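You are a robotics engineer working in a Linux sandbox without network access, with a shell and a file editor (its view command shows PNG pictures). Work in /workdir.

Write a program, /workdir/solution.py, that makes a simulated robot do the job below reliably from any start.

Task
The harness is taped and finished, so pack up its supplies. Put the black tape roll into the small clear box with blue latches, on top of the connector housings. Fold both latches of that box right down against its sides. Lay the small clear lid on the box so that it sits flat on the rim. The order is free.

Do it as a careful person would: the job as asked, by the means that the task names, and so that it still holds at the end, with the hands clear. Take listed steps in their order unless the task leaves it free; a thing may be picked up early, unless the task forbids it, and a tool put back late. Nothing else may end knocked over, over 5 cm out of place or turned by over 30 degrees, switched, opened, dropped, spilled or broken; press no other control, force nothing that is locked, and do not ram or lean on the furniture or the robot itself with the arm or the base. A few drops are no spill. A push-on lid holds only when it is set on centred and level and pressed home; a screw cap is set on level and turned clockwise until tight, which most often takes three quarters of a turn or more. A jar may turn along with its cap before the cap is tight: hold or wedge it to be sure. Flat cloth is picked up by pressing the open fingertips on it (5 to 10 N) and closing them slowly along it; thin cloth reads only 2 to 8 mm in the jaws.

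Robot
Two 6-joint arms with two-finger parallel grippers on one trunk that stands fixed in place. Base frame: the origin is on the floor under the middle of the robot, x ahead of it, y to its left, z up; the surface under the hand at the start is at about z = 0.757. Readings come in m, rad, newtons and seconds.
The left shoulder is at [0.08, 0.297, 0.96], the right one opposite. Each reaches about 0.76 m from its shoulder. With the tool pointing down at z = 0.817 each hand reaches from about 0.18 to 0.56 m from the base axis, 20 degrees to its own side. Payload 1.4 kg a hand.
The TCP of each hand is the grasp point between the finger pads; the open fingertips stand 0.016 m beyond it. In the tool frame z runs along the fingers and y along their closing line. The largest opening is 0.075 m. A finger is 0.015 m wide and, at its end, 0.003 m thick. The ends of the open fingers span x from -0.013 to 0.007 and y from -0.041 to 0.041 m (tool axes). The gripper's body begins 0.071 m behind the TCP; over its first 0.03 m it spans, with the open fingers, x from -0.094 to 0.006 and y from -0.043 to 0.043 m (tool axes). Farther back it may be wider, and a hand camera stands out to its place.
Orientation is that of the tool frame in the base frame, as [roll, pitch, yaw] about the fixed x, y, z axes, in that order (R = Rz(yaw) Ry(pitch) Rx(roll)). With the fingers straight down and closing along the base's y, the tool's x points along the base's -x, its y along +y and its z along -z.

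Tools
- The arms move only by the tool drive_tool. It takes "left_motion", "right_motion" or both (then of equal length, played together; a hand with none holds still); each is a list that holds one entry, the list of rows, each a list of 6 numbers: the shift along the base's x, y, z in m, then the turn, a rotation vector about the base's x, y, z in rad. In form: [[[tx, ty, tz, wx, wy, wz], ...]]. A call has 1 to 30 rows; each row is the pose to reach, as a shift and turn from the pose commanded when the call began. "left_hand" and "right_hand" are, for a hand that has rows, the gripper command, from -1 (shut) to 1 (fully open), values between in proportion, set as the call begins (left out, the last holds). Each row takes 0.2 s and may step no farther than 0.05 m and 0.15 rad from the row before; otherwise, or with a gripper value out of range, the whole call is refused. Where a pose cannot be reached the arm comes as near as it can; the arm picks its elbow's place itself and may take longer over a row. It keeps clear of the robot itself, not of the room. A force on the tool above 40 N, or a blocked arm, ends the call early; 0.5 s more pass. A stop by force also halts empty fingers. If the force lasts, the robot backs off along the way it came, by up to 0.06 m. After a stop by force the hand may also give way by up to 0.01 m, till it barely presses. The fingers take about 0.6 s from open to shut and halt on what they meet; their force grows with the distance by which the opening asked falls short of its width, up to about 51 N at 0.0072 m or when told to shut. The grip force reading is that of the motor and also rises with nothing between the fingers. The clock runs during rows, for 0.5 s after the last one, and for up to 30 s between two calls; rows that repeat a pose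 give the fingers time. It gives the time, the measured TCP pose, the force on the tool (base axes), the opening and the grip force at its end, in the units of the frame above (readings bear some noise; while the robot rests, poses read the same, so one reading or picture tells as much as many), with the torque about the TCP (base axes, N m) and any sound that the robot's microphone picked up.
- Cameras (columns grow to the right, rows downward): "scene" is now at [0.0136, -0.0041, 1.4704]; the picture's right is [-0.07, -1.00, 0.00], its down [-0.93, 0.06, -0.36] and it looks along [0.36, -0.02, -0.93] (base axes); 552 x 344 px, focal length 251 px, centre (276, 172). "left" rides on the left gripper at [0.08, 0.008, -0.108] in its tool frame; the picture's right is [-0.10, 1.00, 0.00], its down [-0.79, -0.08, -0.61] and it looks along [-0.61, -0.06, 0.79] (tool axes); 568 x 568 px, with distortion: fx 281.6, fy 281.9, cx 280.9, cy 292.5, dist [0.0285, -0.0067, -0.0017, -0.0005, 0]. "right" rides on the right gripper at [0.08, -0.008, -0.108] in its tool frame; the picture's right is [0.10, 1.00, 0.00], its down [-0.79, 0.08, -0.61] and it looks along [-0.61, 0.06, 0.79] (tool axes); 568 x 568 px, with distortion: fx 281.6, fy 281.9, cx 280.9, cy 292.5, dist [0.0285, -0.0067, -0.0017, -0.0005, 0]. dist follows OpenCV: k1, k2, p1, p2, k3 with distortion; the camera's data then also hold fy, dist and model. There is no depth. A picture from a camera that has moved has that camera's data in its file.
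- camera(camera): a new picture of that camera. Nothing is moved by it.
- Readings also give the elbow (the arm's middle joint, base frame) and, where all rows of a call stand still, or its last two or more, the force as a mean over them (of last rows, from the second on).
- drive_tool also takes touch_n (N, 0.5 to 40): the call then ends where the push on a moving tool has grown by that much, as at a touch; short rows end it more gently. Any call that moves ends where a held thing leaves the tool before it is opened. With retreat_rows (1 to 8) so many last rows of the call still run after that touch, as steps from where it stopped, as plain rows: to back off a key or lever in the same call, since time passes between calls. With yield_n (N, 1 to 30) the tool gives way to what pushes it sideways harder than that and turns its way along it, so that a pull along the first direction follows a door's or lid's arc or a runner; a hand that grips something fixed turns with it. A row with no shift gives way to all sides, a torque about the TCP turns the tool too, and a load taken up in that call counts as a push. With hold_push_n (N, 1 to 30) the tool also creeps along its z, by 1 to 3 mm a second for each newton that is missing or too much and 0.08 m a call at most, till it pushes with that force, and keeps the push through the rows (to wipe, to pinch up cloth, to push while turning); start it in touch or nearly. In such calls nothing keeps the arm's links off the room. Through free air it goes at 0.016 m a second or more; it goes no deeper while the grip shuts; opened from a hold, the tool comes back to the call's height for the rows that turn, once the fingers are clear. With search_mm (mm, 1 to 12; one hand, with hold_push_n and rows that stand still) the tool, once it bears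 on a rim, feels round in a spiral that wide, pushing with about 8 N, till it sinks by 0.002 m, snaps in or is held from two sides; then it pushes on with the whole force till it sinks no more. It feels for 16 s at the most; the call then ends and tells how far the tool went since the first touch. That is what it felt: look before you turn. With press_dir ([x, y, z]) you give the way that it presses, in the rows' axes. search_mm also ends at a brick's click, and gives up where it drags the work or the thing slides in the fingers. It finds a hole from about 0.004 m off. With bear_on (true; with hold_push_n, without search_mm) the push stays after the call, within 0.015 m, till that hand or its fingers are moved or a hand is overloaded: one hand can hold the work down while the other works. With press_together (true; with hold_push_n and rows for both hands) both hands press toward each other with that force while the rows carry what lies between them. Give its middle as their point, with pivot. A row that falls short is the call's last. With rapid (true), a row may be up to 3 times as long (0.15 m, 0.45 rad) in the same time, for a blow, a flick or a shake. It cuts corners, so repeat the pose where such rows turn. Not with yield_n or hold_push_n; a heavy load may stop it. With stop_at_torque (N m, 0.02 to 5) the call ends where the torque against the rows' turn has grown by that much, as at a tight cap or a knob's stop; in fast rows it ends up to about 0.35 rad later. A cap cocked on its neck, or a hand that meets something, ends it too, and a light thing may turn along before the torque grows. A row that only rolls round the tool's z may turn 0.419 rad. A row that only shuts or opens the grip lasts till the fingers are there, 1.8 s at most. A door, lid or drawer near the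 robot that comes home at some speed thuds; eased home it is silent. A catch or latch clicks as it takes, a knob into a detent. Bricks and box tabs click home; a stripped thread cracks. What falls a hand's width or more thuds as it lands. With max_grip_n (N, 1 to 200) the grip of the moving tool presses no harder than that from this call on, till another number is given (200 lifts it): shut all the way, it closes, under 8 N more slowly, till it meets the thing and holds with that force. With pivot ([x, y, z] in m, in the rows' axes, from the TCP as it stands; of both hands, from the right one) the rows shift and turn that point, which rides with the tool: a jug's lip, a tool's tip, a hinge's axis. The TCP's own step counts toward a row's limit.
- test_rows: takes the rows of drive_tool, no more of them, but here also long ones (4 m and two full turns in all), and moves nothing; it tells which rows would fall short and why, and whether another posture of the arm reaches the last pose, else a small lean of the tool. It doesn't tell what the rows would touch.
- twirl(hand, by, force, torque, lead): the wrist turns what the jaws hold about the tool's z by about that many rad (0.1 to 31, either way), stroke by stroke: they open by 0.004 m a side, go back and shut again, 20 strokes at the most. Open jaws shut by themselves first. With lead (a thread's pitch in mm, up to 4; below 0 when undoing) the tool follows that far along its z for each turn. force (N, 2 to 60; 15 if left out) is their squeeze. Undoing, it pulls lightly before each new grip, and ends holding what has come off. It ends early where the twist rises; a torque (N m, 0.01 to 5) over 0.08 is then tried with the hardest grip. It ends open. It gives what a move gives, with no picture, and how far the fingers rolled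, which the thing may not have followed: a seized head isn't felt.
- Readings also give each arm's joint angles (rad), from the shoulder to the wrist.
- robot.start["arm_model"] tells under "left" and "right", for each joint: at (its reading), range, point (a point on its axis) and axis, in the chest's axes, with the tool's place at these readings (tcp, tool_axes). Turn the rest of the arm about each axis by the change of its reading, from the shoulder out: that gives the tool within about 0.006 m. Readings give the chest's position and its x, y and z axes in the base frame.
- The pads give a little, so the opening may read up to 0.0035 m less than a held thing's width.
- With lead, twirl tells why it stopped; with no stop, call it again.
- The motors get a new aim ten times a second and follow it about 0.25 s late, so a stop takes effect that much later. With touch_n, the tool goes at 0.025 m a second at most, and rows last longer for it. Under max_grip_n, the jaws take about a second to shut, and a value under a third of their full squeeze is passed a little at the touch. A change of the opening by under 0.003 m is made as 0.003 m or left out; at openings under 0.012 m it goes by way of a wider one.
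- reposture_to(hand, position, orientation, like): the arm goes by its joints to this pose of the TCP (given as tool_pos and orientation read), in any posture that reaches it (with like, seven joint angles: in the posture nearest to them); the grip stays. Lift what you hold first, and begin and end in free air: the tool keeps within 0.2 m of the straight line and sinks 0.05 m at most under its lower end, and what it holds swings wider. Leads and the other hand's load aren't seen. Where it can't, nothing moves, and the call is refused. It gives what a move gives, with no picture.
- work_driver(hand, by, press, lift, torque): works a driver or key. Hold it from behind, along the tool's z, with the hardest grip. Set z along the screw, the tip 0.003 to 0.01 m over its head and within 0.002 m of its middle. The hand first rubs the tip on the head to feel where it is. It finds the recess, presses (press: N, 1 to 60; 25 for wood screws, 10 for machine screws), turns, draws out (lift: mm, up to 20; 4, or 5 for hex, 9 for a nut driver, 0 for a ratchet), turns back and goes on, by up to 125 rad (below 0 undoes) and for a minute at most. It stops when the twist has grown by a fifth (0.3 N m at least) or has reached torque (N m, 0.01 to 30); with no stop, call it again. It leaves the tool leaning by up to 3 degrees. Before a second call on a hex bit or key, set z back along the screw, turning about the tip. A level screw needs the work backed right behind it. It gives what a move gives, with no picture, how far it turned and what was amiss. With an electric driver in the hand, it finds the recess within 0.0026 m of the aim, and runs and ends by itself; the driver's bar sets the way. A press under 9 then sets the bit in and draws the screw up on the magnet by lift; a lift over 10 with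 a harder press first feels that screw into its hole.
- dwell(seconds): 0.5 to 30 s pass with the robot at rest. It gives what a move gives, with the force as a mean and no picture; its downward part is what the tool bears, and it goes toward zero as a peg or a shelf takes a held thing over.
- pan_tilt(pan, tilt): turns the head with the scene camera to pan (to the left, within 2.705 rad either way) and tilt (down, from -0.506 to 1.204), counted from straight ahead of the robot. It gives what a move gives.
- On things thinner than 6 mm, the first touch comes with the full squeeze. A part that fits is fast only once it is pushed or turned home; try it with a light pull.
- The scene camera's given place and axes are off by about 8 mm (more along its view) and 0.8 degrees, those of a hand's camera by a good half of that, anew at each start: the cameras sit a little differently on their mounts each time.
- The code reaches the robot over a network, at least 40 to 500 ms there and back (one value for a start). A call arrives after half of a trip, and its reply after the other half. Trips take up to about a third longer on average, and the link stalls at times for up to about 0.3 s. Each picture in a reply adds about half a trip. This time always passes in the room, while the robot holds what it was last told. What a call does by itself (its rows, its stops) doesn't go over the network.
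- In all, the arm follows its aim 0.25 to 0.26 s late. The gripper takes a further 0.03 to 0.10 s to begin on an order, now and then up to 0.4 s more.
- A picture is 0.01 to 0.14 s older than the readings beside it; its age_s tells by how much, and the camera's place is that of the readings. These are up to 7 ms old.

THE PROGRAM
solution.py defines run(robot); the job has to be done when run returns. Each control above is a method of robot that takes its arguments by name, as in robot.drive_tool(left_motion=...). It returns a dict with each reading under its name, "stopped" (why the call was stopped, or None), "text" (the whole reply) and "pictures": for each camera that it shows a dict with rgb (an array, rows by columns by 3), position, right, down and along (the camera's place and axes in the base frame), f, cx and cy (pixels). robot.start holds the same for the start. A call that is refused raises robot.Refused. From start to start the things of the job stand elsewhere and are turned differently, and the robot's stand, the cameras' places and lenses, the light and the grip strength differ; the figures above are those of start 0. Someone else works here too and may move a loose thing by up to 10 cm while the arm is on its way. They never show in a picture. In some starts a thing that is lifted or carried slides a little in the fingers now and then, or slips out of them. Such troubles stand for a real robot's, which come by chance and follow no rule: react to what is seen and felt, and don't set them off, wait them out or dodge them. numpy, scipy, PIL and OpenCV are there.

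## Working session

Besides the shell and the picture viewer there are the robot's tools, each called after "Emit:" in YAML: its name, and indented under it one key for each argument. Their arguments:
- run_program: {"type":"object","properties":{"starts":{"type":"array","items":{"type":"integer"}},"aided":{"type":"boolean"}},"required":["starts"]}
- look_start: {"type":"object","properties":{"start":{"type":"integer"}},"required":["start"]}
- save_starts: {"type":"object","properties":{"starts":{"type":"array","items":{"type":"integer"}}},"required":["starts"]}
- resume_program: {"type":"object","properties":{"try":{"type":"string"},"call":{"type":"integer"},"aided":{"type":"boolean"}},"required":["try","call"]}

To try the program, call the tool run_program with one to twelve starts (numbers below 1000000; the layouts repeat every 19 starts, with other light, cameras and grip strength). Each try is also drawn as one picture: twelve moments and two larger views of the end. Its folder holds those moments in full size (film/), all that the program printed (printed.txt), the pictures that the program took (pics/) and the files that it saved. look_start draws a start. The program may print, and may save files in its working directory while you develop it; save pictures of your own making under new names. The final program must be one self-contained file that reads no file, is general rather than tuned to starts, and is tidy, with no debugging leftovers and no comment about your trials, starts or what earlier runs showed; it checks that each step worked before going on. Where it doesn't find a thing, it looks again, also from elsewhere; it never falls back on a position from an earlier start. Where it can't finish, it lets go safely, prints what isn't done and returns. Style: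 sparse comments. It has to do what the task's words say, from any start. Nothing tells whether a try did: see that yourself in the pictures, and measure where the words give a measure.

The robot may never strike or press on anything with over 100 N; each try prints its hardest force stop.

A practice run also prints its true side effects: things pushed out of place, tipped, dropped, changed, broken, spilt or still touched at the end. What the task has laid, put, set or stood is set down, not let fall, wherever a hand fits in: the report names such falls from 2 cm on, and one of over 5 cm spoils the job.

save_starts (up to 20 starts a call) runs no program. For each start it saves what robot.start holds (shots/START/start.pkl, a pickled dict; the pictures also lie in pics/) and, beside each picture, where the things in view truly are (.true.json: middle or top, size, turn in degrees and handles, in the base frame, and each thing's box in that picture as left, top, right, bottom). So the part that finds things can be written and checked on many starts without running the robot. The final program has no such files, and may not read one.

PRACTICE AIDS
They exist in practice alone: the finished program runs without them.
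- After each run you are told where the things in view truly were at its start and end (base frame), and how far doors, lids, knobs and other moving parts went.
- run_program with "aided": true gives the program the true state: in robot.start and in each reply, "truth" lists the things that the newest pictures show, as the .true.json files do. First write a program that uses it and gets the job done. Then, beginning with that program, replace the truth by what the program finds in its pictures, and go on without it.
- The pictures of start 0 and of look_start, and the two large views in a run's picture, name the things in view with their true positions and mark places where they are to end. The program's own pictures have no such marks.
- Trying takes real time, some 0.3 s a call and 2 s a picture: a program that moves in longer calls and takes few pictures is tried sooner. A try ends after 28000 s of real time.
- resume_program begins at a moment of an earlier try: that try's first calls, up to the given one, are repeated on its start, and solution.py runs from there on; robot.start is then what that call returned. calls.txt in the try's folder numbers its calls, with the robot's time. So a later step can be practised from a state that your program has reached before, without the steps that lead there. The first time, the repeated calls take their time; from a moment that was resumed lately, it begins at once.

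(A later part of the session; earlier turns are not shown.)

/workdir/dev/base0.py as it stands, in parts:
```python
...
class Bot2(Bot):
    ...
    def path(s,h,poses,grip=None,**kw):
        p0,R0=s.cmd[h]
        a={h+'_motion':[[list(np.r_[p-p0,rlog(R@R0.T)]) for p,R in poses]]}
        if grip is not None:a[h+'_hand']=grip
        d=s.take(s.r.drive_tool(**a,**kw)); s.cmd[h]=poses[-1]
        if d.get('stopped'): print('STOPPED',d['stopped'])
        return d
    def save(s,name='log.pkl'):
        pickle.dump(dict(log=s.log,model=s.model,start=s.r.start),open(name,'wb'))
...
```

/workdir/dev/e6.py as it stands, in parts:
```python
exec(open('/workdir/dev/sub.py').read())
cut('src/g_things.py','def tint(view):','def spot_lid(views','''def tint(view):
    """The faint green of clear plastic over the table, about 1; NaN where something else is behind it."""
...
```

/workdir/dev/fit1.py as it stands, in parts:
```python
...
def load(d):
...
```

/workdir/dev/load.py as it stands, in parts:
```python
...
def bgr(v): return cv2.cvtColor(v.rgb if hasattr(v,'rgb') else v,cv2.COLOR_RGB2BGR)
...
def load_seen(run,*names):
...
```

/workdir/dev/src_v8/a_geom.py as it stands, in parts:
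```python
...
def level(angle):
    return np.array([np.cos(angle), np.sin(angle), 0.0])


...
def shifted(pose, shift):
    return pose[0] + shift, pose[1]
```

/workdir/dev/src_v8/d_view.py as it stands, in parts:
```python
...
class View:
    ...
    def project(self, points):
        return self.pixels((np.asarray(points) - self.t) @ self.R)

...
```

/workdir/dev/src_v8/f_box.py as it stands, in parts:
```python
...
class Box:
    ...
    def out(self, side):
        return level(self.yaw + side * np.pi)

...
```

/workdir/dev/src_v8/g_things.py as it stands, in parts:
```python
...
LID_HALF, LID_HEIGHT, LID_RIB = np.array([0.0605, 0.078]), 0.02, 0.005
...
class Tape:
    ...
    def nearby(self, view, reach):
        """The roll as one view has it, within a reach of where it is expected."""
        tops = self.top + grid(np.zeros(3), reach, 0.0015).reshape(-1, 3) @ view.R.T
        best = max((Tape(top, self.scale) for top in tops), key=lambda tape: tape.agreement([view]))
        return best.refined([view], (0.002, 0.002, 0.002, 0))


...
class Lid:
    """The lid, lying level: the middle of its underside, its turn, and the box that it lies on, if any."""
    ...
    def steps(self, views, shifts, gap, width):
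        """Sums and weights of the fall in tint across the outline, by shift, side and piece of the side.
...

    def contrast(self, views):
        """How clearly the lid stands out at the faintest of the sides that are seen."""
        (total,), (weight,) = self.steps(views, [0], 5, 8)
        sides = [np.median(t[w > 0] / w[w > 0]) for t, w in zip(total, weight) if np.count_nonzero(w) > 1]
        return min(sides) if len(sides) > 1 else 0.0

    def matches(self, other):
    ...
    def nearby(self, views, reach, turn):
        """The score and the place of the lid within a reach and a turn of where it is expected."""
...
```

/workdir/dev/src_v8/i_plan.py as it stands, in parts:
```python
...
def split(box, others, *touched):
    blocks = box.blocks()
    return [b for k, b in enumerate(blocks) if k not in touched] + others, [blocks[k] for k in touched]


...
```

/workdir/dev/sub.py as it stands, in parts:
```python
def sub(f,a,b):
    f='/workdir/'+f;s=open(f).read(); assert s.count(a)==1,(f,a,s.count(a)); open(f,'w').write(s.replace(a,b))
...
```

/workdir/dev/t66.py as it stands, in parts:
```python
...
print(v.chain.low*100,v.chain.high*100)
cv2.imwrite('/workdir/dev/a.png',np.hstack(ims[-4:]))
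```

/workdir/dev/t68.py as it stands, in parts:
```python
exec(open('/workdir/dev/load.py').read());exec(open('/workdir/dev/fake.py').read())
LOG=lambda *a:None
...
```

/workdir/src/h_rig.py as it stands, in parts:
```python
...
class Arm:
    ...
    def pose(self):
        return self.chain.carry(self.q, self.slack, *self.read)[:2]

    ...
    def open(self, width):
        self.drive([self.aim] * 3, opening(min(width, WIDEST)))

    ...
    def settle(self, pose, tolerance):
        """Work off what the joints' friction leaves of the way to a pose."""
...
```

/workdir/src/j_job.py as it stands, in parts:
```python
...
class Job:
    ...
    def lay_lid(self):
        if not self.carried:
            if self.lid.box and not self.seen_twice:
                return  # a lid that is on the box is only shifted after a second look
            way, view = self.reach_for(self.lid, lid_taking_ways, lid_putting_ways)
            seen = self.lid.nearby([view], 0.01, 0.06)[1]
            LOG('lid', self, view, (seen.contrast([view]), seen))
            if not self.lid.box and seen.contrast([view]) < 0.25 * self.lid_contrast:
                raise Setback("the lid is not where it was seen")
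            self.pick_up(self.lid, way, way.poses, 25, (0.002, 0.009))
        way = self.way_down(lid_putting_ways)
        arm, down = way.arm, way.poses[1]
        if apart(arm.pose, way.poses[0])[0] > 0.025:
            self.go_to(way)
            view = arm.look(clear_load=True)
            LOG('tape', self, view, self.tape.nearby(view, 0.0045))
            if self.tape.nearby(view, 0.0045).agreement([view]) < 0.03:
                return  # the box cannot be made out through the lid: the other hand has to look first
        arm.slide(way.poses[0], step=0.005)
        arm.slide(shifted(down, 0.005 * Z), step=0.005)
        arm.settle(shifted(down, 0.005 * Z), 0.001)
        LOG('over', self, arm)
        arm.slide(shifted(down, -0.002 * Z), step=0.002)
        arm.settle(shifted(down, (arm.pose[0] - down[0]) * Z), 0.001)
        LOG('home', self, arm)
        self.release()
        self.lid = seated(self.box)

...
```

```bash
cd /workdir && export OMP_NUM_THREADS=1 OPENBLAS_NUM_THREADS=1 && python3 - <<'EOF'
import glob,re
for f in sorted(glob.glob('runs/04[6-9]*/log.txt')+glob.glob('runs/0[56]*/log.txt')):
    L=open(f).read().split('\n')
    for i,l in enumerate(L):
        if l.startswith('home'):
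            g=[x for x in L[:i] if x.startswith('grasped')][-1:] or ['']
            o=L[i-1]
            nxt=[x for x in L[i:] if '| true' in x][:1] or ['']
            p=lambda s: (re.findall(r'tipz (\S+)',s),re.findall(r' lid (-?\d+ -?\d+ z \d+ yaw \S+ tilt \d+)',s)[-1:])
            print(f[5:18],p(g[0])[0],*p(o)[1],'|',*p(l)[0],*p(l)[1],'|',*p(nxt[0])[1])
EOF
cat > dev/t80.py <<'EOF'
exec(open('/workdir/dev/load.py').read())
ims=[]
for run,ns in (('061_start211',range(4,11)),('061_start216',range(1,9))):
    for label,v,T,O,D in load_seen(run,*['obs%d'%n for n in ns]):
        if label=='lid':
            l=Lid(O['lid'].centre,O['lid'].yaw)
            s=l.nearby([v],0.01,0.06)[1]
            (total,),(weight,)=s.steps([v],[0],5,8)
            sides=[np.median(t[w>0]/w[w>0]) if np.count_nonzero(w)>1 else np.nan for t,w in zip(total,weight)]
            print(run,np.round(sides,2).tolist(),[np.count_nonzero(w) for w in weight])
            im=bgr(v).copy()
            for k in range(4):
                p=s.centre+LID_HALF[k%2]*level(s.yaw+k*np.pi/2)
                cv2.putText(im,str(k),tuple(np.clip(v.project(p),-999,999).astype(int).tolist()),0,0.6,(0,0,255),1)
            ims.append(cv2.resize(im,(400,400)))
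ims=ims[:5]+ims[7:10]
cv2.imwrite('/workdir/dev/a.png',np.vstack([np.hstack(ims[:4]),np.hstack(ims[4:8])]))
EOF
python3 dev/t80.py
```

```text
048_start32/l ['14.5'] -0 -2 z 73 yaw 0 tilt 1 | 68.2 -0 -2 z 65 yaw 0 tilt 0 | -0 -2 z 65 yaw 0 tilt 0
048_start35/l ['7.9'] -1 -2 z 73 yaw 0 tilt 1 | 62.7 -1 -2 z 66 yaw 0 tilt 1 | -1 -2 z 65 yaw 0 tilt 0
050_start191/ ['8.6'] 4 0 z 67 yaw 0 tilt 1 | 59.0 2 -2 z 65 yaw 0 tilt 0 |
050_start197/ ['11.7'] -1 1 z 69 yaw 0 tilt 2 | 65.4 -1 0 z 65 yaw 1 tilt 0 |
053_start1005 ['7.9'] 1 0 z 72 yaw -1 tilt 1 | 61.4 1 -1 z 66 yaw -1 tilt 1 | 1 -1 z 65 yaw -1 tilt 0
053_start1008 ['12.5'] 1 3 z 71 yaw -1 tilt 2 | 65.8 2 3 z 66 yaw -1 tilt 1 | 2 3 z 65 yaw -1 tilt 0
053_start1010 ['14.5'] -0 -2 z 73 yaw 0 tilt 2 | 67.0 1 -2 z 67 yaw 0 tilt 1 | 1 -3 z 65 yaw 0 tilt 0
053_start1020 ['13.3'] 4 1 z 68 yaw 0 tilt 2 | 69.9 1 2 z 66 yaw 0 tilt 1 | 1 4 z 65 yaw 0 tilt 0
053_start193/ ['12.0'] 1 -3 z 72 yaw 0 tilt 2 | 66.6 1 -3 z 67 yaw 0 tilt 1 | 1 -2 z 65 yaw 0 tilt 0
054_start200/ ['10.2'] -0 -2 z 71 yaw -1 tilt 1 | 64.4 -0 -2 z 66 yaw -1 tilt 0 | -0 -2 z 65 yaw -1 tilt 0
054_start202/ ['12.0'] -0 -10 z 68 yaw 0 tilt 1 | 67.7 -1 -10 z 65 yaw 0 tilt 0 | -1 -10 z 65 yaw 0 tilt 0
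054_start202/ ['66.3'] -2 -3 z 70 yaw -1 tilt 1 | 66.1 -2 -3 z 65 yaw -1 tilt 0 | -2 -3 z 65 yaw -1 tilt 0
054_start203/ ['10.0'] -0 1 z 69 yaw 0 tilt 1 | 65.2 -0 1 z 67 yaw 0 tilt 1 | -0 1 z 65 yaw 0 tilt 0
054_start204/ ['11.3'] 2 -2 z 70 yaw -1 tilt 1 | 64.1 2 -1 z 65 yaw 0 tilt 0 | 2 -1 z 65 yaw 0 tilt 0
054_start205/ ['11.1'] -1 3 z 70 yaw -1 tilt 1 | 66.5 -1 3 z 65 yaw -1 tilt 0 | -1 3 z 65 yaw -1 tilt 0
054_start206/ ['6.0'] -2 -2 z 74 yaw 0 tilt 1 | 61.0 -1 -2 z 66 yaw 0 tilt 1 | -1 -2 z 65 yaw 0 tilt 0
054_start208/ ['13.7'] -1 -4 z 74 yaw 0 tilt 2 | 69.7 0 -3 z 67 yaw 0 tilt 1 | 0 -3 z 65 yaw 0 tilt 0
054_start215/ ['12.7'] 1 -5 z 70 yaw 0 tilt 2 | 66.8 -1 -4 z 66 yaw 0 tilt 1 | -0 -5 z 65 yaw 0 tilt 0
061_start204/ ['11.5'] -1 -1 z 72 yaw 0 tilt 1 | 65.5 -1 1 z 66 yaw 0 tilt 1 | -1 1 z 65 yaw 0 tilt 0
061_start209/ ['10.0'] 1 2 z 72 yaw 0 tilt 2 | 62.6 1 2 z 66 yaw 0 tilt 0 | 1 2 z 65 yaw 0 tilt 0
061_start210/ ['9.4'] 1 0 z 67 yaw 0 tilt 1 | 64.9 1 0 z 65 yaw 0 tilt 0 | 2 1 z 65 yaw -1 tilt 0
061_start211/ ['7.6'] 2 -1 z 70 yaw -1 tilt 2 | 64.9 2 -1 z 65 yaw -1 tilt 1 | 3 -2 z 65 yaw -1 tilt 0
061_start212/ ['8.9'] 1 2 z 74 yaw -1 tilt 1 | 67.2 2 3 z 70 yaw -1 tilt 1 | 7 2 z 65 yaw -1 tilt 0
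061_start213/ ['11.0'] 3 1 z 71 yaw 0 tilt 2 | 71.6 4 0 z 71 yaw -1 tilt 2 | 4 0 z 65 yaw -1 tilt 0
061_start214/ ['15.2'] 1 -0 z 70 yaw 0 tilt 1 | 71.8 0 0 z 67 yaw 0 tilt 1 | 0 0 z 65 yaw 0 tilt 0
061_start216/ ['11.8'] 2 2 z 76 yaw 0 tilt 0 | 63.5 -1 2 z 67 yaw 0 tilt 0 | 1 2 z 65 yaw 0 tilt 0
061_start211 [1.0, 0.1, 1.0, 1.0] [np.int64(8), np.int64(3), np.int64(7), np.int64(8)]
061_start211 [-0.08, 0.62, 1.0, 0.07] [np.int64(8), np.int64(5), np.int64(8), np.int64(8)]
061_start211 [1.0, 0.06, 0.59, 1.0] [np.int64(8), np.int64(6), np.int64(6), np.int64(7)]
061_start211 [-0.11, -0.02, 1.0, 0.91] [np.int64(6), np.int64(6), np.int64(8), np.int64(6)]
061_start211 [1.0, 0.13, 1.0, 0.82] [np.int64(8), np.int64(6), np.int64(4), np.int64(8)]
061_start211 [1.0, 0.28, 1.0, 0.84] [np.int64(8), np.int64(6), np.int64(4), np.int64(8)]
061_start211 [1.0, 1.0, 1.0, 1.0] [np.int64(8), np.int64(3), np.int64(7), np.int64(8)]
061_start216 [0.04, 0.82, 0.47, 0.34] [np.int64(7), np.int64(6), np.int64(8), np.int64(6)]
061_start216 [0.83, 0.9, 0.82, 0.14] [np.int64(4), np.int64(8), np.int64(7), np.int64(2)]
061_start216 [0.99, 0.88, 0.79, 0.28] [np.int64(7), np.int64(8), np.int64(6), np.int64(5)]
```

View /workdir/dev/a.png

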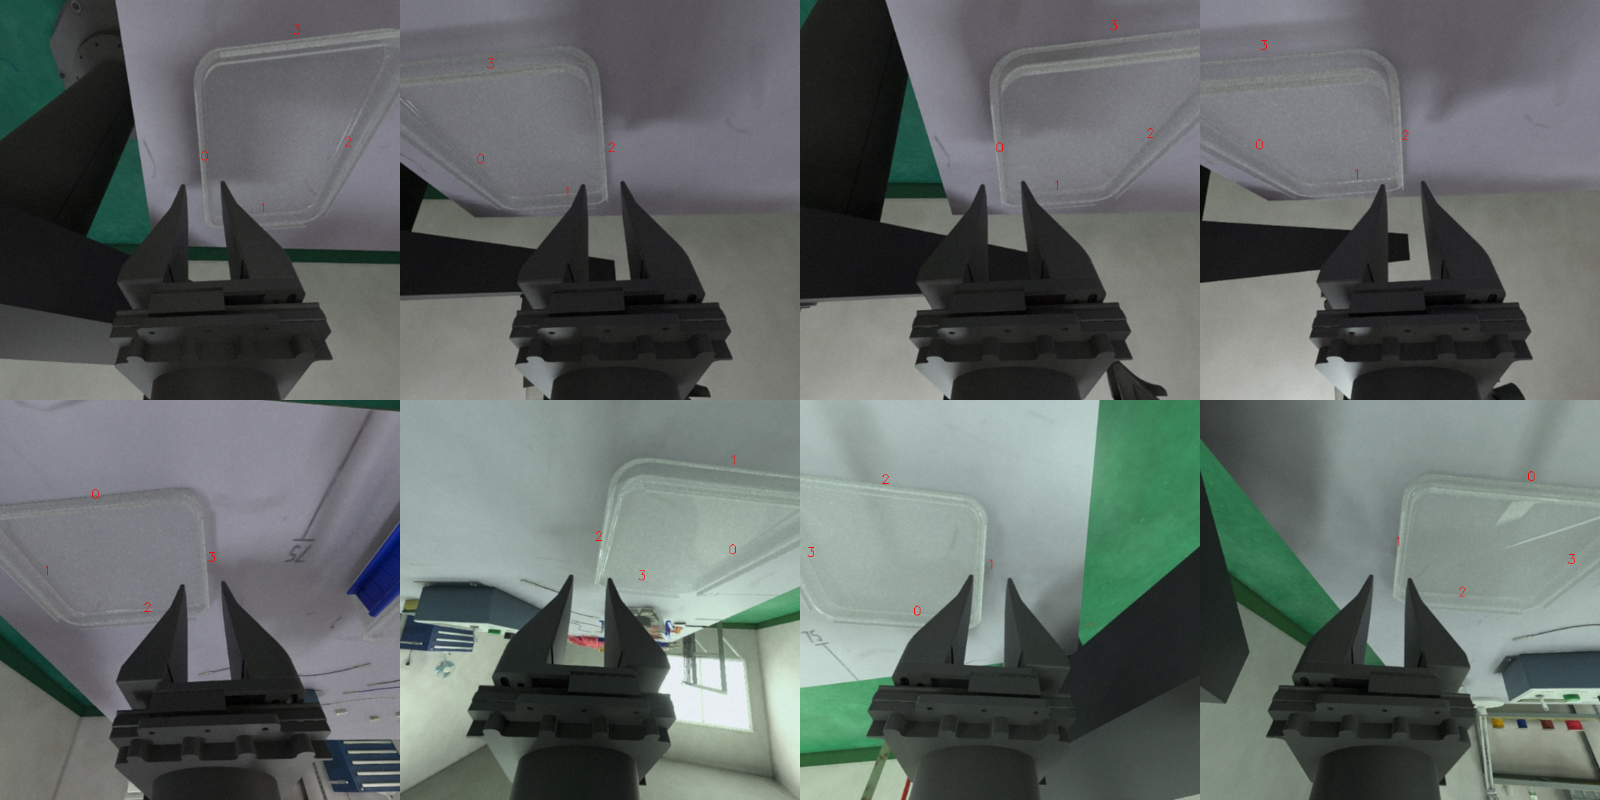

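```bash
cd /workdir && export OMP_NUM_THREADS=1 OPENBLAS_NUM_THREADS=1 && cat > dev/t81.py <<'EOF'
exec(open('/workdir/dev/load.py').read())
import warnings; warnings.simplefilter('ignore')
rng=np.random.default_rng(0); out=[]
def sides_of(l,v):
    s=l.nearby([v],0.01,0.06)[1]
    (total,),(weight,)=s.steps([v],[0],5,8)
    d=[np.linalg.norm(s.centre+LID_HALF[k%2]*level(s.yaw+k*np.pi/2)-v.t) for k in range(4)]
    return [np.median(t[w>0]/w[w>0]) if np.count_nonzero(w)>1 else np.nan for t,w in zip(total,weight)]+d
for run in sorted(glob.glob('runs/05[34]*')+glob.glob('runs/061*')):
    run=run[5:]; V=[]; last=None
    for label,v,T,O,D in load_seen(run,*['obs%d'%n for n in range(1,12)]):
        if label=='obs':
            if last!='obs': V=[]
            V.append(v)
        last=label
        if label=='lid' and not O['lid'].on_box and V:
            l=Lid(O['lid'].centre,O['lid'].yaw); ref=l.contrast(V)
            moved=np.linalg.norm((np.array(T['small box lid']['centre'])+D['off']-l.centre)[:2])
            out.append([2*(moved>0.02),ref]+sides_of(l,v))
            if moved<0.02:
                for i in range(12):
                    m=Lid(l.centre+rng.uniform(0.03,0.1)*level(rng.uniform(0,7)),l.yaw+rng.normal(0,0.05))
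                    out.append([1,ref]+sides_of(m,v))
np.save('dev/lidsides.npy',np.array(out))
EOF
time python3 dev/t81.py; cat > dev/t82.py <<'EOF'
import numpy as np,warnings; warnings.simplefilter('ignore')
np.set_printoptions(precision=2,suppress=True,linewidth=160)
A=np.load('dev/lidsides.npy'); k=A[:,0]; S=A[:,2:6]/A[:,1:2]; D=A[:,6:]
Dn=np.where(np.isnan(S),9,D)
near=np.where(Dn[:,:2]<Dn[:,2:],S[:,:2],S[:,2:])
R={'min':np.nanmin(S,1),'pairmax':np.nanmin(np.fmax(S[:,:2],S[:,2:]),1),'pairmean':np.nanmin(np.nanmean([S[:,:2],S[:,2:]],0),1),'near':np.nanmin(near,1)}
for n,r in R.items():
    r=np.nan_to_num(r)
    print(n,'true',np.sort(r[k==0])[:10],'real',r[k==2],'shifted>thr',[(t,round((r[k==1]>t).mean(),3)) for t in (0.15,0.25,0.35,0.45)])
EOF
python3 dev/t82.py
```

```text
min true [-0.16 -0.09  0.05  0.07  0.1   0.15  0.18  0.23  0.23  0.24] real [-0.01 -0.02 -0.58 -0.09] shifted>thr [(0.15, np.float64(0.02)), (0.25, np.float64(0.007)), (0.35, np.float64(0.0)), (0.45, np.float64(0.0))]
pairmax true [0.54 0.68 0.7  0.71 0.94 0.96 0.96 0.96 1.   1.01] real [ 0.    0.01  0.01 -0.  ] shifted>thr [(0.15, np.float64(0.086)), (0.25, np.float64(0.025)), (0.35, np.float64(0.002)), (0.45, np.float64(0.002))]
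pairmean true [0.38 0.39 0.54 0.56 0.57 0.58 0.61 0.62 0.63 0.66] real [-0.01 -0.   -0.29 -0.04] shifted>thr [(0.15, np.float64(0.037)), (0.25, np.float64(0.012)), (0.35, np.float64(0.0)), (0.45, np.float64(0.0))]
near true [0.08 0.54 0.68 0.71 0.82 0.84 0.94 0.96 0.96 0.96] real [ 0.   -0.02  0.01 -0.02] shifted>thr [(0.15, np.float64(0.054)), (0.25, np.float64(0.015)), (0.35, np.float64(0.0)), (0.45, np.float64(0.0))]
real	0m16.899s
user	0m13.800s
sys	0m1.861s
```

```bash
cd /workdir && python3 - <<'EOF'
import sys; sys.path.insert(0,'dev')
from sub import sub
sub('src/g_things.py','''    def contrast(self, views):
        """How clearly the lid stands out at the faintest of the sides that are seen."""
        (total,), (weight,) = self.steps(views, [0], 5, 8)
        sides = [np.median(t[w > 0] / w[w > 0]) for t, w in zip(total, weight) if np.count_nonzero(w) > 1]
        return min(sides) if len(sides) > 1 else 0.0
''','''    def contrast(self, views, pick=min):
        """How clearly the lid stands out along the fainter of its axes, with one of each two opposite sides picked."""
        (total,), (weight,) = self.steps(views, [0], 5, 8)
        return min(pick([np.median(t[w > 0] / w[w > 0]) for t, w in zip(total[k::2], weight[k::2])
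                         if np.count_nonzero(w) > 1], default=0.0) for k in (0, 1))
''')
sub('src/j_job.py','''seen.contrast([view]) < 0.25 * self.lid_contrast''','''seen.contrast([view], max) < 0.4 * self.lid_contrast''')
sub('src/j_job.py','''(seen.contrast([view]), seen)''','''(seen.contrast([view], max) / self.lid_contrast, seen)''')
sub('src/j_job.py','''        arm.settle(shifted(down, (arm.pose[0] - down[0]) * Z), 0.001)
''','''        arm.settle(shifted(down, min(arm.pose[0][2] - down[0][2], 0) * Z), 0.001)
''')
EOF
bash dev/build.sh x12
```

```text
(no output)
```

Emit:
run_program:
  starts: [217,218,219,220,221,222,223,224,225,226]
  aided: true

```text
start 217: the program ran to its end; ended at 1183 s after 493 calls; force stops 0; side effects: none; picture: runs/062_start217/film.png
truly, at the start (base frame, m): left latch of the small parts box middle [0.626, 0.016, 0.815], turned to 180.0 degrees (shut 0.0, open 180.0); right latch of the small parts box middle [0.509, 0.061, 0.815], turned to 180.0 degrees (shut 0.0, open 180.0); insulating tape middle [0.502, -0.226, 0.76], turned 122.0 degrees; small parts box middle [0.567, 0.039, 0.779], turned 159.0 degrees; small box lid middle [0.378, -0.139, 0.761], turned -53.0 degrees; small box rim top [0.567, 0.039, 0.806], turned 159.0 degrees; connector housing middle [0.533, 0.036, 0.76], turned -92.0 degrees; connector housing middle [0.544, 0.064, 0.76], turned -103.0 degrees; connector housing middle [0.522, 0.007, 0.76], turned 136.0 degrees; connector housing middle [0.555, 0.092, 0.76], turned 87.0 degrees; connector housing middle [0.562, 0.024, 0.76], turned 158.0 degrees; connector housing middle [0.551, -0.004, 0.76], turned -132.0 degrees; connector housing middle [0.573, 0.053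, 0.76], turned 178.0 degrees; 6-way harness connector middle [0.573, 0.184, 0.756], turned -130.0 degrees; connector housing middle [0.584, 0.081, 0.76], turned 66.0 degrees; grey lead terminal farther from the olive bench middle [0.57, -0.205, 0.753], turned 170.0 degrees
truly, at the end (base frame, m): left latch of the small parts box middle [0.627, 0.012, 0.786], turned to -0.0 degrees (shut 0.0, open 180.0); right latch of the small parts box middle [0.506, 0.061, 0.786], turned to -0.0 degrees (shut 0.0, open 180.0); insulating tape middle [0.565, 0.035, 0.774], turned 137.0 degrees; small parts box middle [0.566, 0.036, 0.779], turned 158.0 degrees; small box lid middle [0.565, 0.036, 0.816], turned -22.0 degrees; small box rim top [0.566, 0.036, 0.806], turned 158.0 degrees
truly, parts that move: left latch of the small parts box turns from 0 (shut) to 180 (open) degrees: 180 at the start, -0 to 180 on the way, -0 at the end; right latch of the small parts box turns from 0 (shut) to 180 (open) degrees: 180 at the start, -0 to 180 on the way, -0 at the end; tester power switch turns from -22 (shut) to 22 (open) degrees: -22 at the start, -22 to -22 on the way, -22 at the end; test button slides from 0 (shut) to 4 (open) mm: -0 at the start, -0 to -0 on the way, -0 at the end
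['the box is not as it was expected.', 'the box is not as it was expected.'] []  lid 1 0 z 65 yaw 0 tilt 0

start 218: the program ran to its end; ended at 702 s after 341 calls; force stops 0; side effects: none; picture: runs/062_start218/film.png
truly, at the start (base frame, m): left latch of the small parts box middle [0.529, 0.062, 0.821], turned to 180.0 degrees (shut 0.0, open 180.0); right latch of the small parts box middle [0.481, -0.054, 0.821], turned to 180.0 degrees (shut 0.0, open 180.0); insulating tape middle [0.581, -0.181, 0.768], turned 152.0 degrees; small parts box middle [0.505, 0.004, 0.785], turned -113.0 degrees; small box lid middle [0.362, -0.182, 0.767], turned -137.0 degrees; small box rim top [0.505, 0.004, 0.812], turned -113.0 degrees; connector housing middle [0.451, -0.007, 0.766], turned 176.0 degrees; connector housing middle [0.463, 0.022, 0.766], turned 154.0 degrees; connector housing middle [0.475, 0.05, 0.766], turned -112.0 degrees; connector housing middle [0.479, -0.018, 0.766], turned -14.0 degrees; connector housing middle [0.491, 0.01, 0.766], turned -94.0 degrees; connector housing middle [0.503, 0.038, 0.766], turned 136.0 degrees; connector housing middle [0.508, -0.03, 0.766], turned -4.0 degrees; grey lead terminal farther from the olive bench middle [0.542, -0.237, 0.759], turned 166.0 degrees; connector housing middle [0.519, -0.002, 0.766], turned -113.0 degrees; connector housing middle [0.531, 0.026, 0.766], turned 46.0 degrees
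truly, at the end (base frame, m): left latch of the small parts box middle [0.537, 0.062, 0.792], turned to -0.0 degrees (shut 0.0, open 180.0); right latch of the small parts box middle [0.483, -0.057, 0.792], turned to -0.0 degrees (shut 0.0, open 180.0); insulating tape middle [0.509, 0.002, 0.781], turned 151.0 degrees; small parts box middle [0.51, 0.003, 0.785], turned -114.0 degrees; small box lid middle [0.506, 0.003, 0.822], turned -114.0 degrees; small box rim top [0.51, 0.003, 0.812], turned -114.0 degrees
truly, parts that move: left latch of the small parts box turns from 0 (shut) to 180 (open) degrees: 180 at the start, -0 to 180 on the way, -0 at the end; right latch of the small parts box turns from 0 (shut) to 180 (open) degrees: 180 at the start, -0 to 180 on the way, -0 at the end; tester power switch turns from -22 (shut) to 22 (open) degrees: -22 at the start, -22 to -22 on the way, -22 at the end; test button slides from 0 (shut) to 4 (open) mm: -0 at the start, -0 to -0 on the way, -0 at the end
['the lid is not where it was seen.'] []  lid 2 -4 z 65 yaw 0 tilt 0

start 219: the program ran to its end; ended at 750 s after 358 calls; force stops 0; side effects: none; picture: runs/062_start219/film.png
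truly, at the start (base frame, m): left latch of the small parts box middle [0.472, 0.183, 0.82], turned to 180.0 degrees (shut 0.0, open 180.0); right latch of the small parts box middle [0.423, 0.067, 0.82], turned to 180.0 degrees (shut 0.0, open 180.0); insulating tape middle [0.626, 0.014, 0.766], turned 121.0 degrees; small parts box middle [0.448, 0.125, 0.784], turned -113.0 degrees; small box lid middle [0.346, -0.06, 0.766], turned 24.0 degrees; small box rim top [0.448, 0.125, 0.811], turned -113.0 degrees; connector housing middle [0.418, 0.171, 0.765], turned -112.0 degrees; connector housing middle [0.406, 0.142, 0.765], turned 154.0 degrees; connector housing middle [0.394, 0.114, 0.765], turned 175.0 degrees; connector housing middle [0.446, 0.159, 0.765], turned 136.0 degrees; connector housing middle [0.434, 0.131, 0.765], turned -94.0 degrees; connector housing middle [0.422, 0.102, 0.765], turned -14.0 degrees; connector housing middle [0.474, 0.147, 0.765], turned 45.0 degrees; connector housing middle [0.462, 0.119, 0.765], turned -113.0 degrees; connector housing middle [0.45, 0.091, 0.765], turned -4.0 degrees; connector housing middle [0.502, 0.135, 0.765], turned 1.0 degrees
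truly, at the end (base frame, m): left latch of the small parts box middle [0.475, 0.185, 0.791], turned to -0.0 degrees (shut 0.0, open 180.0); right latch of the small parts box middle [0.419, 0.067, 0.791], turned to -0.0 degrees (shut 0.0, open 180.0); insulating tape middle [0.446, 0.126, 0.779], turned 135.0 degrees; small parts box middle [0.447, 0.126, 0.784], turned -115.0 degrees; small box lid middle [0.445, 0.126, 0.821], turned 64.0 degrees; small box rim top [0.447, 0.126, 0.811], turned -115.0 degrees
truly, parts that move: left latch of the small parts box turns from 0 (shut) to 180 (open) degrees: 180 at the start, -0 to 180 on the way, -0 at the end; right latch of the small parts box turns from 0 (shut) to 180 (open) degrees: 180 at the start, -0 to 180 on the way, -0 at the end; tester power switch turns from -22 (shut) to 22 (open) degrees: -22 at the start, -22 to -22 on the way, -22 at the end; test button slides from 0 (shut) to 4 (open) mm: -0 at the start, -0 to -0 on the way, -0 at the end
[] []  lid 1 -2 z 65 yaw -1 tilt 0

start 220: the simulator could not run this start; take another

start 221: the program ran to its end; ended at 976 s after 495 calls; force stops 0; side effects: none; picture: runs/062_start221/film.png
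truly, at the start (base frame, m): left latch of the small parts box middle [0.5, 0.098, 0.816], turned to 180.0 degrees (shut 0.0, open 180.0); right latch of the small parts box middle [0.558, -0.013, 0.816], turned to 180.0 degrees (shut 0.0, open 180.0); insulating tape middle [0.645, -0.121, 0.763], turned -42.0 degrees; small parts box middle [0.529, 0.042, 0.78], turned -62.0 degrees; small box lid middle [0.329, -0.186, 0.763], turned 16.0 degrees; small box rim top [0.529, 0.042, 0.808], turned -62.0 degrees; connector housing middle [0.503, -0.006, 0.762], turned -134.0 degrees; connector housing middle [0.488, 0.021, 0.762], turned -155.0 degrees; grey lead terminal farther from the olive bench middle [0.537, -0.179, 0.754], turned 166.0 degrees; connector housing middle [0.474, 0.048, 0.762], turned -62.0 degrees; connector housing middle [0.53, 0.008, 0.762], turned 36.0 degrees; connector housing middle [0.515, 0.035, 0.762], turned -43.0 degrees; connector housing middle [0.501, 0.062, 0.762], turned -174.0 degrees; connector housing middle [0.557, 0.022, 0.762], turned 47.0 degrees; connector housing middle [0.542, 0.049, 0.762], turned -63.0 degrees; connector housing middle [0.528, 0.076, 0.762], turned 96.0 degrees
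truly, at the end (base frame, m): left latch of the small parts box middle [0.491, 0.1, 0.787], turned to -0.0 degrees (shut 0.0, open 180.0); right latch of the small parts box middle [0.559, -0.012, 0.787], turned to -0.0 degrees (shut 0.0, open 180.0); insulating tape middle [0.523, 0.039, 0.776], turned -8.0 degrees; small parts box middle [0.525, 0.044, 0.78], turned -59.0 degrees; small box lid middle [0.524, 0.044, 0.818], turned 121.0 degrees; small box rim top [0.525, 0.044, 0.808], turned -59.0 degrees
truly, parts that move: left latch of the small parts box turns from 0 (shut) to 180 (open) degrees: 180 at the start, -0 to 180 on the way, -0 at the end; right latch of the small parts box turns from 0 (shut) to 180 (open) degrees: 180 at the start, -0 to 180 on the way, -0 at the end; tester power switch turns from -22 (shut) to 22 (open) degrees: -22 at the start, -22 to -22 on the way, -22 at the end; test button slides from 0 (shut) to 4 (open) mm: -0 at the start, -0 to -0 on the way, -0 at the end
['the tape has moved.', 'the tape was not found.', 'the lid is not where it was seen.'] []  lid -1 -1 z 65 yaw 0 tilt 0

start 222: the program ran to its end; ended at 724 s after 367 calls; force stops 0; side effects: none; picture: runs/062_start222/film.png
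truly, at the start (base frame, m): left latch of the small parts box middle [0.524, 0.163, 0.823], turned to 180.0 degrees (shut 0.0, open 180.0); right latch of the small parts box middle [0.476, 0.047, 0.823], turned to 180.0 degrees (shut 0.0, open 180.0); insulating tape middle [0.705, -0.119, 0.769], turned -23.0 degrees; small parts box middle [0.5, 0.105, 0.787], turned -113.0 degrees; small box lid middle [0.46, -0.168, 0.769], turned -164.0 degrees; small box rim top [0.5, 0.105, 0.814], turned -113.0 degrees; connector housing middle [0.446, 0.095, 0.768], turned 175.0 degrees; connector housing middle [0.474, 0.083, 0.768], turned -14.0 degrees; connector housing middle [0.458, 0.123, 0.768], turned 154.0 degrees; connector housing middle [0.502, 0.071, 0.768], turned -4.0 degrees; connector housing middle [0.486, 0.111, 0.768], turned -94.0 degrees; connector housing middle [0.53, 0.059, 0.768], turned -136.0 degrees; connector housing middle [0.514, 0.099, 0.768], turned -113.0 degrees; connector housing middle [0.47, 0.151, 0.768], turned -112.0 degrees; connector housing middle [0.498, 0.139, 0.768], turned 136.0 degrees; connector housing middle [0.542, 0.087, 0.768], turned -44.0 degrees
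truly, at the end (base frame, m): left latch of the small parts box middle [0.525, 0.166, 0.793], turned to -0.0 degrees (shut 0.0, open 180.0); right latch of the small parts box middle [0.468, 0.049, 0.793], turned to -0.0 degrees (shut 0.0, open 180.0); insulating tape middle [0.497, 0.101, 0.782], turned -16.0 degrees; small parts box middle [0.497, 0.107, 0.787], turned -116.0 degrees; small box lid middle [0.496, 0.108, 0.824], turned -116.0 degrees; small box rim top [0.497, 0.107, 0.814], turned -116.0 degrees
truly, parts that move: left latch of the small parts box turns from 0 (shut) to 180 (open) degrees: 180 at the start, -0 to 180 on the way, -0 at the end; right latch of the small parts box turns from 0 (shut) to 180 (open) degrees: 180 at the start, -0 to 180 on the way, -0 at the end; tester power switch turns from -22 (shut) to 22 (open) degrees: -22 at the start, -22 to -22 on the way, -22 at the end; test button slides from 0 (shut) to 4 (open) mm: -0 at the start, -0 to -0 on the way, -0 at the end
['there is no clear way for the left arm.'] []  lid -0 -1 z 65 yaw 0 tilt 0

start 223: the program ran to its end; ended at 1183 s after 512 calls; force stops 0; side effects: none; picture: runs/062_start223/film.png
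truly, at the start (base frame, m): left latch of the small parts box middle [0.621, 0.1, 0.828], turned to 180.0 degrees (shut 0.0, open 180.0); right latch of the small parts box middle [0.536, 0.007, 0.828], turned to 180.0 degrees (shut 0.0, open 180.0); insulating tape middle [0.673, -0.061, 0.776], turned 31.0 degrees; small parts box middle [0.578, 0.053, 0.792], turned -132.0 degrees; small box lid middle [0.369, -0.139, 0.775], turned 168.0 degrees; small box rim top [0.578, 0.053, 0.82], turned -132.0 degrees; connector housing middle [0.524, 0.062, 0.774], turned 156.0 degrees; connector housing middle [0.545, 0.084, 0.774], turned 135.0 degrees; connector housing middle [0.565, 0.107, 0.774], turned -131.0 degrees; connector housing middle [0.547, 0.041, 0.774], turned -34.0 degrees; connector housing middle [0.567, 0.064, 0.774], turned -113.0 degrees; connector housing middle [0.588, 0.086, 0.774], turned 116.0 degrees; connector housing middle [0.569, 0.021, 0.774], turned -23.0 degrees; 6-way harness connector middle [0.604, 0.193, 0.77], turned -133.0 degrees; small black harness plug middle [0.584, 0.277, 0.768], turned 133.0 degrees; connector housing middle [0.59, 0.043, 0.774], turned -133.0 degrees
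truly, at the end (base frame, m): left latch of the small parts box middle [0.624, 0.094, 0.799], turned to -0.0 degrees (shut 0.0, open 180.0); right latch of the small parts box middle [0.529, 0.006, 0.799], turned to -0.0 degrees (shut 0.0, open 180.0); insulating tape middle [0.576, 0.049, 0.788], turned 30.0 degrees; small parts box middle [0.576, 0.05, 0.792], turned -137.0 degrees; small box lid middle [0.573, 0.051, 0.83], turned -137.0 degrees; small box rim top [0.576, 0.05, 0.82], turned -137.0 degrees
truly, parts that move: left latch of the small parts box turns from 0 (shut) to 180 (open) degrees: 180 at the start, -0 to 180 on the way, -0 at the end; right latch of the small parts box turns from 0 (shut) to 180 (open) degrees: 180 at the start, -0 to 180 on the way, -0 at the end; tester power switch turns from -22 (shut) to 22 (open) degrees: -22 at the start, -22 to -22 on the way, -22 at the end; test button slides from 0 (shut) to 4 (open) mm: -0 at the start, -0 to -0 on the way, -0 at the end
["a pose is out of the left arm's reach.", 'a thing slipped from the left hand.', 'the lid is not where it was seen.', 'a thing slipped from the left hand.'] []  lid 2 -3 z 65 yaw 0 tilt 0

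start 224: the program ran to its end; ended at 711 s after 365 calls; force stops 0; side effects: none; picture: runs/062_start224/film.png
truly, at the start (base frame, m): left latch of the small parts box middle [0.569, 0.083, 0.831], turned to 180.0 degrees (shut 0.0, open 180.0); right latch of the small parts box middle [0.468, 0.008, 0.831], turned to 180.0 degrees (shut 0.0, open 180.0); insulating tape middle [0.623, -0.057, 0.777], turned 24.0 degrees; small parts box middle [0.519, 0.046, 0.795], turned -143.0 degrees; small box lid middle [0.371, -0.065, 0.777], turned 131.0 degrees; small box rim top [0.519, 0.046, 0.822], turned -143.0 degrees; connector housing middle [0.467, 0.064, 0.776], turned 145.0 degrees; connector housing middle [0.491, 0.082, 0.776], turned 124.0 degrees; connector housing middle [0.485, 0.04, 0.776], turned -45.0 degrees; connector housing middle [0.516, 0.101, 0.776], turned -142.0 degrees; connector housing middle [0.51, 0.058, 0.776], turned -124.0 degrees; connector housing middle [0.504, 0.015, 0.776], turned -34.0 degrees; connector housing middle [0.522, -0.009, 0.776], turned -166.0 degrees; grey lead terminal farther from the olive bench middle [0.543, -0.195, 0.769], turned 159.0 degrees; connector housing middle [0.534, 0.076, 0.776], turned 105.0 degrees; connector housing middle [0.528, 0.033, 0.776], turned -144.0 degrees
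truly, at the end (base frame, m): left latch of the small parts box middle [0.572, 0.085, 0.802], turned to -0.0 degrees (shut 0.0, open 180.0); right latch of the small parts box middle [0.468, 0.008, 0.802], turned to -0.0 degrees (shut 0.0, open 180.0); insulating tape middle [0.52, 0.047, 0.79], turned 25.0 degrees; small parts box middle [0.52, 0.047, 0.795], turned -144.0 degrees; small box lid middle [0.519, 0.046, 0.832], turned 36.0 degrees; small box rim top [0.52, 0.047, 0.822], turned -144.0 degrees
truly, parts that move: left latch of the small parts box turns from 0 (shut) to 180 (open) degrees: 180 at the start, -0 to 180 on the way, -0 at the end; right latch of the small parts box turns from 0 (shut) to 180 (open) degrees: 180 at the start, -0 to 180 on the way, -0 at the end; test button slides from 0 (shut) to 4 (open) mm: -0 at the start, -0 to -0 on the way, -0 at the end; tester power switch turns from -22 (shut) to 22 (open) degrees: -22 at the start, -22 to -22 on the way, -22 at the end
['the lid is not where it was seen.'] []  lid 1 0 z 65 yaw 0 tilt 0

start 225: the program ran to its end; ended at 751 s after 406 calls; force stops 0; side effects: none; picture: runs/062_start225/film.png
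truly, at the start (base frame, m): left latch of the small parts box middle [0.499, 0.181, 0.832], turned to 180.0 degrees (shut 0.0, open 180.0); right latch of the small parts box middle [0.486, 0.055, 0.832], turned to 180.0 degrees (shut 0.0, open 180.0); insulating tape middle [0.518, -0.238, 0.778], turned 71.0 degrees; small parts box middle [0.492, 0.118, 0.796], turned -96.0 degrees; small box lid middle [0.381, -0.135, 0.778], turned 80.0 degrees; small box rim top [0.492, 0.118, 0.823], turned -96.0 degrees; connector housing middle [0.45, 0.153, 0.777], turned -95.0 degrees; connector housing middle [0.447, 0.123, 0.777], turned 171.0 degrees; connector housing middle [0.444, 0.092, 0.777], turned -168.0 degrees; connector housing middle [0.48, 0.15, 0.777], turned 153.0 degrees; connector housing middle [0.477, 0.12, 0.777], turned -77.0 degrees; connector housing middle [0.474, 0.089, 0.777], turned 3.0 degrees; connector housing middle [0.51, 0.147, 0.777], turned 62.0 degrees; connector housing middle [0.507, 0.116, 0.777], turned -96.0 degrees; connector housing middle [0.504, 0.086, 0.777], turned 13.0 degrees; connector housing middle [0.541, 0.144, 0.777], turned 18.0 degrees
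truly, at the end (base frame, m): left latch of the small parts box middle [0.504, 0.186, 0.803], turned to -0.0 degrees (shut 0.0, open 180.0); right latch of the small parts box middle [0.492, 0.056, 0.803], turned to -0.0 degrees (shut 0.0, open 180.0); insulating tape middle [0.494, 0.125, 0.792], turned -7.0 degrees; small parts box middle [0.498, 0.121, 0.796], turned -95.0 degrees; small box lid middle [0.497, 0.121, 0.833], turned 85.0 degrees; small box rim top [0.498, 0.121, 0.823], turned -95.0 degrees
truly, parts that move: left latch of the small parts box turns from 0 (shut) to 180 (open) degrees: 180 at the start, -0 to 180 on the way, -0 at the end; right latch of the small parts box turns from 0 (shut) to 180 (open) degrees: 180 at the start, -0 to 180 on the way, -0 at the end; tester power switch turns from -22 (shut) to 22 (open) degrees: -22 at the start, -22 to -22 on the way, -22 at the end; test button slides from 0 (shut) to 4 (open) mm: -0 at the start, -0 to -0 on the way, -0 at the end
['a thing slipped from the right hand.', 'a thing slipped from the left hand.'] []  lid 0 -1 z 65 yaw 0 tilt 0

start 226: the program ran to its end; ended at 833 s after 431 calls; force stops 0; side effects: none; picture: runs/062_start226/film.png
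truly, at the start (base frame, m): left latch of the small parts box middle [0.527, 0.065, 0.824], turned to 180.0 degrees (shut 0.0, open 180.0); right latch of the small parts box middle [0.426, -0.01, 0.824], turned to 180.0 degrees (shut 0.0, open 180.0); insulating tape middle [0.424, -0.313, 0.77], turned -138.0 degrees; small parts box middle [0.477, 0.028, 0.788], turned -144.0 degrees; small box lid middle [0.339, -0.19, 0.77], turned -37.0 degrees; small box rim top [0.477, 0.028, 0.815], turned -144.0 degrees; connector housing middle [0.425, 0.046, 0.769], turned 145.0 degrees; connector housing middle [0.45, 0.064, 0.769], turned 123.0 degrees; connector housing middle [0.474, 0.083, 0.769], turned -143.0 degrees; connector housing middle [0.443, 0.022, 0.769], turned -45.0 degrees; connector housing middle [0.468, 0.04, 0.769], turned -124.0 degrees; connector housing middle [0.492, 0.058, 0.769], turned 105.0 degrees; connector housing middle [0.486, 0.015, 0.769], turned -144.0 degrees; connector housing middle [0.51, 0.033, 0.769], turned 15.0 degrees; connector housing middle [0.479, -0.027, 0.769], turned -167.0 degrees; connector housing middle [0.504, -0.009, 0.769], turned -75.0 degrees
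truly, at the end (base frame, m): left latch of the small parts box middle [0.534, 0.066, 0.795], turned to -0.0 degrees (shut 0.0, open 180.0); right latch of the small parts box middle [0.427, -0.009, 0.795], turned to -0.0 degrees (shut 0.0, open 180.0); insulating tape middle [0.478, 0.027, 0.783], turned -136.0 degrees; small parts box middle [0.48, 0.028, 0.788], turned -145.0 degrees; small box lid middle [0.478, 0.03, 0.825], turned 35.0 degrees; small box rim top [0.48, 0.028, 0.815], turned -145.0 degrees; small plug housing middle [0.577, -0.566, 0.777], turned 108.0 degrees; small plug housing middle [0.575, -0.577, 0.777], turned 159.0 degrees; grey lead terminal farther from the olive bench middle [0.511, -0.284, 0.762], turned 162.0 degrees
truly, parts that move: left latch of the small parts box turns from 0 (shut) to 180 (open) degrees: 180 at the start, -0 to 180 on the way, -0 at the end; right latch of the small parts box turns from 0 (shut) to 180 (open) degrees: 180 at the start, -0 to 180 on the way, -0 at the end; test button slides from 0 (shut) to 4 (open) mm: -0 at the start, -0 to -0 on the way, -0 at the end; tester power switch turns from -22 (shut) to 22 (open) degrees: -22 at the start, -22 to -22 on the way, -22 at the end
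['the box is not as it was expected.', 'the lid is not where it was seen.'] []  lid 0 -3 z 65 yaw 0 tilt 0
```

```bash
cd /workdir && grep -oh "eased [0-9]* [-0-9.]*" runs/062*/log.txt | awk '{print $3"/"$2}' | sort -n | tr '\n' ' '; echo; grep -H -B1 "Setback" runs/062*/log.txt | grep -v -e SNAP -e "^--" | cut -c10-230;  grep -H "^lid " runs/062*/log.txt | cut -c10-130; grep -h TEXT runs/062*/log.txt | grep -v "left the tool" | cut -c1-160
```

```text
-0.2/63 0.5/37 0.9/123 1.0/60 1.0/85 1.1/47 1.1/62 1.1/68 1.2/43 1.2/46 1.2/86 1.3/42 1.3/62 1.3/78 1.3/91 1.4/44 1.4/62 1.4/75 1.4/81 1.5/51 1.5/63 1.5/67 1.6/37 1.6/58 1.6/59 1.6/82 1.7/47 1.7/78 1.7/78 1.7/86 1.8/45 1.8/63 1.9/105 1.9/113 1.9/98 2.0/86 2.0/94 2.0/97 2.2/71 2.3/56 2.3/64 2.4/59 3.5/127 
start217/log.txt-2 a 72 o 22; 2 a 117 o 21; 2 a 180 o 13; chk err -2 -6 -0.8 folds 177 148 true 180 50 agree [0.79 0.11] box 560 34 128
start217/log.txt:Setback: the box is not as it was expected.
start217/log.txt-2 a 58 o 21; 2 a 104 o 21; 2 a 153 o 18; chk err -1 -1 -0.2 folds 179 153 true 180 50 agree [0.95 0.22] box 559 35 128
start217/log.txt:Setback: the box is not as it was expected.
start218/log.txt-lid 0.25 (array([ 64.,  80., -10.]), 2.6) (array([ 57.,  79., -10.]), -0.0)
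start218/log.txt:Setback: the lid is not where it was seen.
start221/log.txt-tape (array([-2.,  2.,  6.]), -0.003) (array([ -2., -10.,   3.]), 0.029) tape 203 18 z 10 yaw 17 tilt 0
start221/log.txt:Setback: the tape has moved.
start221/log.txt:Setback: the tape was not found.
start221/log.txt-lid 0.0 (array([-33.,  33.,  -9.]), 1.8) (array([-39.,  33.,  -9.]), -0.4)
start221/log.txt:Setback: the lid is not where it was seen.
start222/log.txt-pinched l w 8.6; tilted l w 8.3; chk err 3 0 0.8 folds 180 72 true 180 70 agree [0.79 0.88] box 497 111 -116
start222/log.txt:Setback: there is no clear way for the left arm.
start223/log.txt-took r w 2.5; held r w 2.5; chk err -2 0 -1.4 folds 2 179 true 0 180 agree [0.78 0.51] box 575 52 -133
start223/log.txt:pinched l w 8.5; tilted l w 8.5; Setback: a pose is out of the left arm's reach.
start223/log.txt-   TEXT 352 stopped in row 6 (left hand): the held thing left the tool; the commanded pose is now the measured one
start223/log.txt:Setback: a thing slipped from the left hand.
start223/log.txt-lid -0.05 (array([-27.,  63.,  -9.]), -1.7) (array([-30.,  57.,  -9.]), 0.4)
start223/log.txt:Setback: the lid is not where it was seen.
start223/log.txt-   TEXT 427 stopped in row 7 (left hand): the held thing left the tool; the commanded pose is now the measured one
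start223/log.txt:Setback: a thing slipped from the left hand.
start224/log.txt-lid -0.0 (array([ 90.,  -6., -10.]), -2.1) (array([ 87.,  -3., -10.]), -0.8)
start224/log.txt:Setback: the lid is not where it was seen.
start225/log.txt-   TEXT 228 stopped in row 7 (right hand): the held thing left the tool; the commanded pose is now the measured one
start225/log.txt:Setback: a thing slipped from the right hand.
start225/log.txt-   TEXT 322 stopped in row 4 (left hand): the held thing left the tool; the commanded pose is now the measured one
start225/log.txt:Setback: a thing slipped from the left hand.
start226/log.txt-2 a 73 o 23; 2 a 110 o 21; 2 a 180 o 14; chk err 3 -12 0.1 folds 145 2 true 66 0 agree [0.36 0.78] box 478 29 -145
start226/log.txt:Setback: the box is not as it was expected.
start226/log.txt-lid -0.16 (array([ 10.,  48., -10.]), 2.1) (array([  9.,  51., -10.]), 1.2)
start226/log.txt:Setback: the lid is not where it was seen.
start217/log.txt:lid 1.46 (array([-0.,  1., -9.]), 2.5) (array([-2.,  2., -9.]), -0.9)
start218/log.txt:lid 0.25 (array([ 64.,  80., -10.]), 2.6) (array([ 57.,  79., -10.]), -0.0)
start218/log.txt:lid 2.11 (array([  3.,  -1., -10.]), 0.5) (array([ -0.,  -3., -10.]), 0.5)
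start219/log.txt:lid 0.88 (array([  2.,   3., -11.]), -0.1) (array([  1.,   1., -11.]), -0.5)
start221/log.txt:lid 0.0 (array([-33.,  33.,  -9.]), 1.8) (array([-39.,  33.,  -9.]), -0.4)
start221/log.txt:lid 1.17 (array([ 0., -2., -9.]), 2.3) (array([ 1.,  2., -9.]), 0.2)
start221/log.txt:lid 1.18 (array([-2., -1., -9.]), 4.1) (array([-1.,  1., -9.]), 0.6)
start222/log.txt:lid 1.09 (array([ -0.,  -2., -12.]), -0.4) (array([ -0.,   1., -12.]), 0.0)
start223/log.txt:lid 1.0 (array([-1., -5., -9.]), 0.4) (array([ 1., -0., -9.]), 0.4)
start223/log.txt:lid -0.05 (array([-27.,  63.,  -9.]), -1.7) (array([-30.,  57.,  -9.]), 0.4)
start223/log.txt:lid 1.0 (array([ 1., -5., -9.]), 0.7) (array([ 0., -0., -9.]), -0.1)
start223/log.txt:lid 0.9 (array([-0., -9., -9.]), 0.9) (array([ 0., -2., -9.]), 0.4)
start224/log.txt:lid -0.0 (array([ 90.,  -6., -10.]), -2.1) (array([ 87.,  -3., -10.]), -0.8)
start224/log.txt:lid 1.72 (array([  1.,   2., -10.]), 0.6) (array([ -2.,   2., -10.]), -0.2)
start225/log.txt:lid 1.14 (array([  0.,   1., -10.]), -0.8) (array([ -2.,   0., -10.]), -0.4)
start225/log.txt:lid 1.08 (array([  1.,   1., -10.]), -0.4) (array([ -1.,   1., -10.]), 0.1)
start226/log.txt:lid -0.16 (array([ 10.,  48., -10.]), 2.1) (array([  9.,  51., -10.]), 1.2)
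start226/log.txt:lid 1.11 (array([  3.,  -0., -10.]), 0.8) (array([  1.,  -3., -10.]), 1.2)
```

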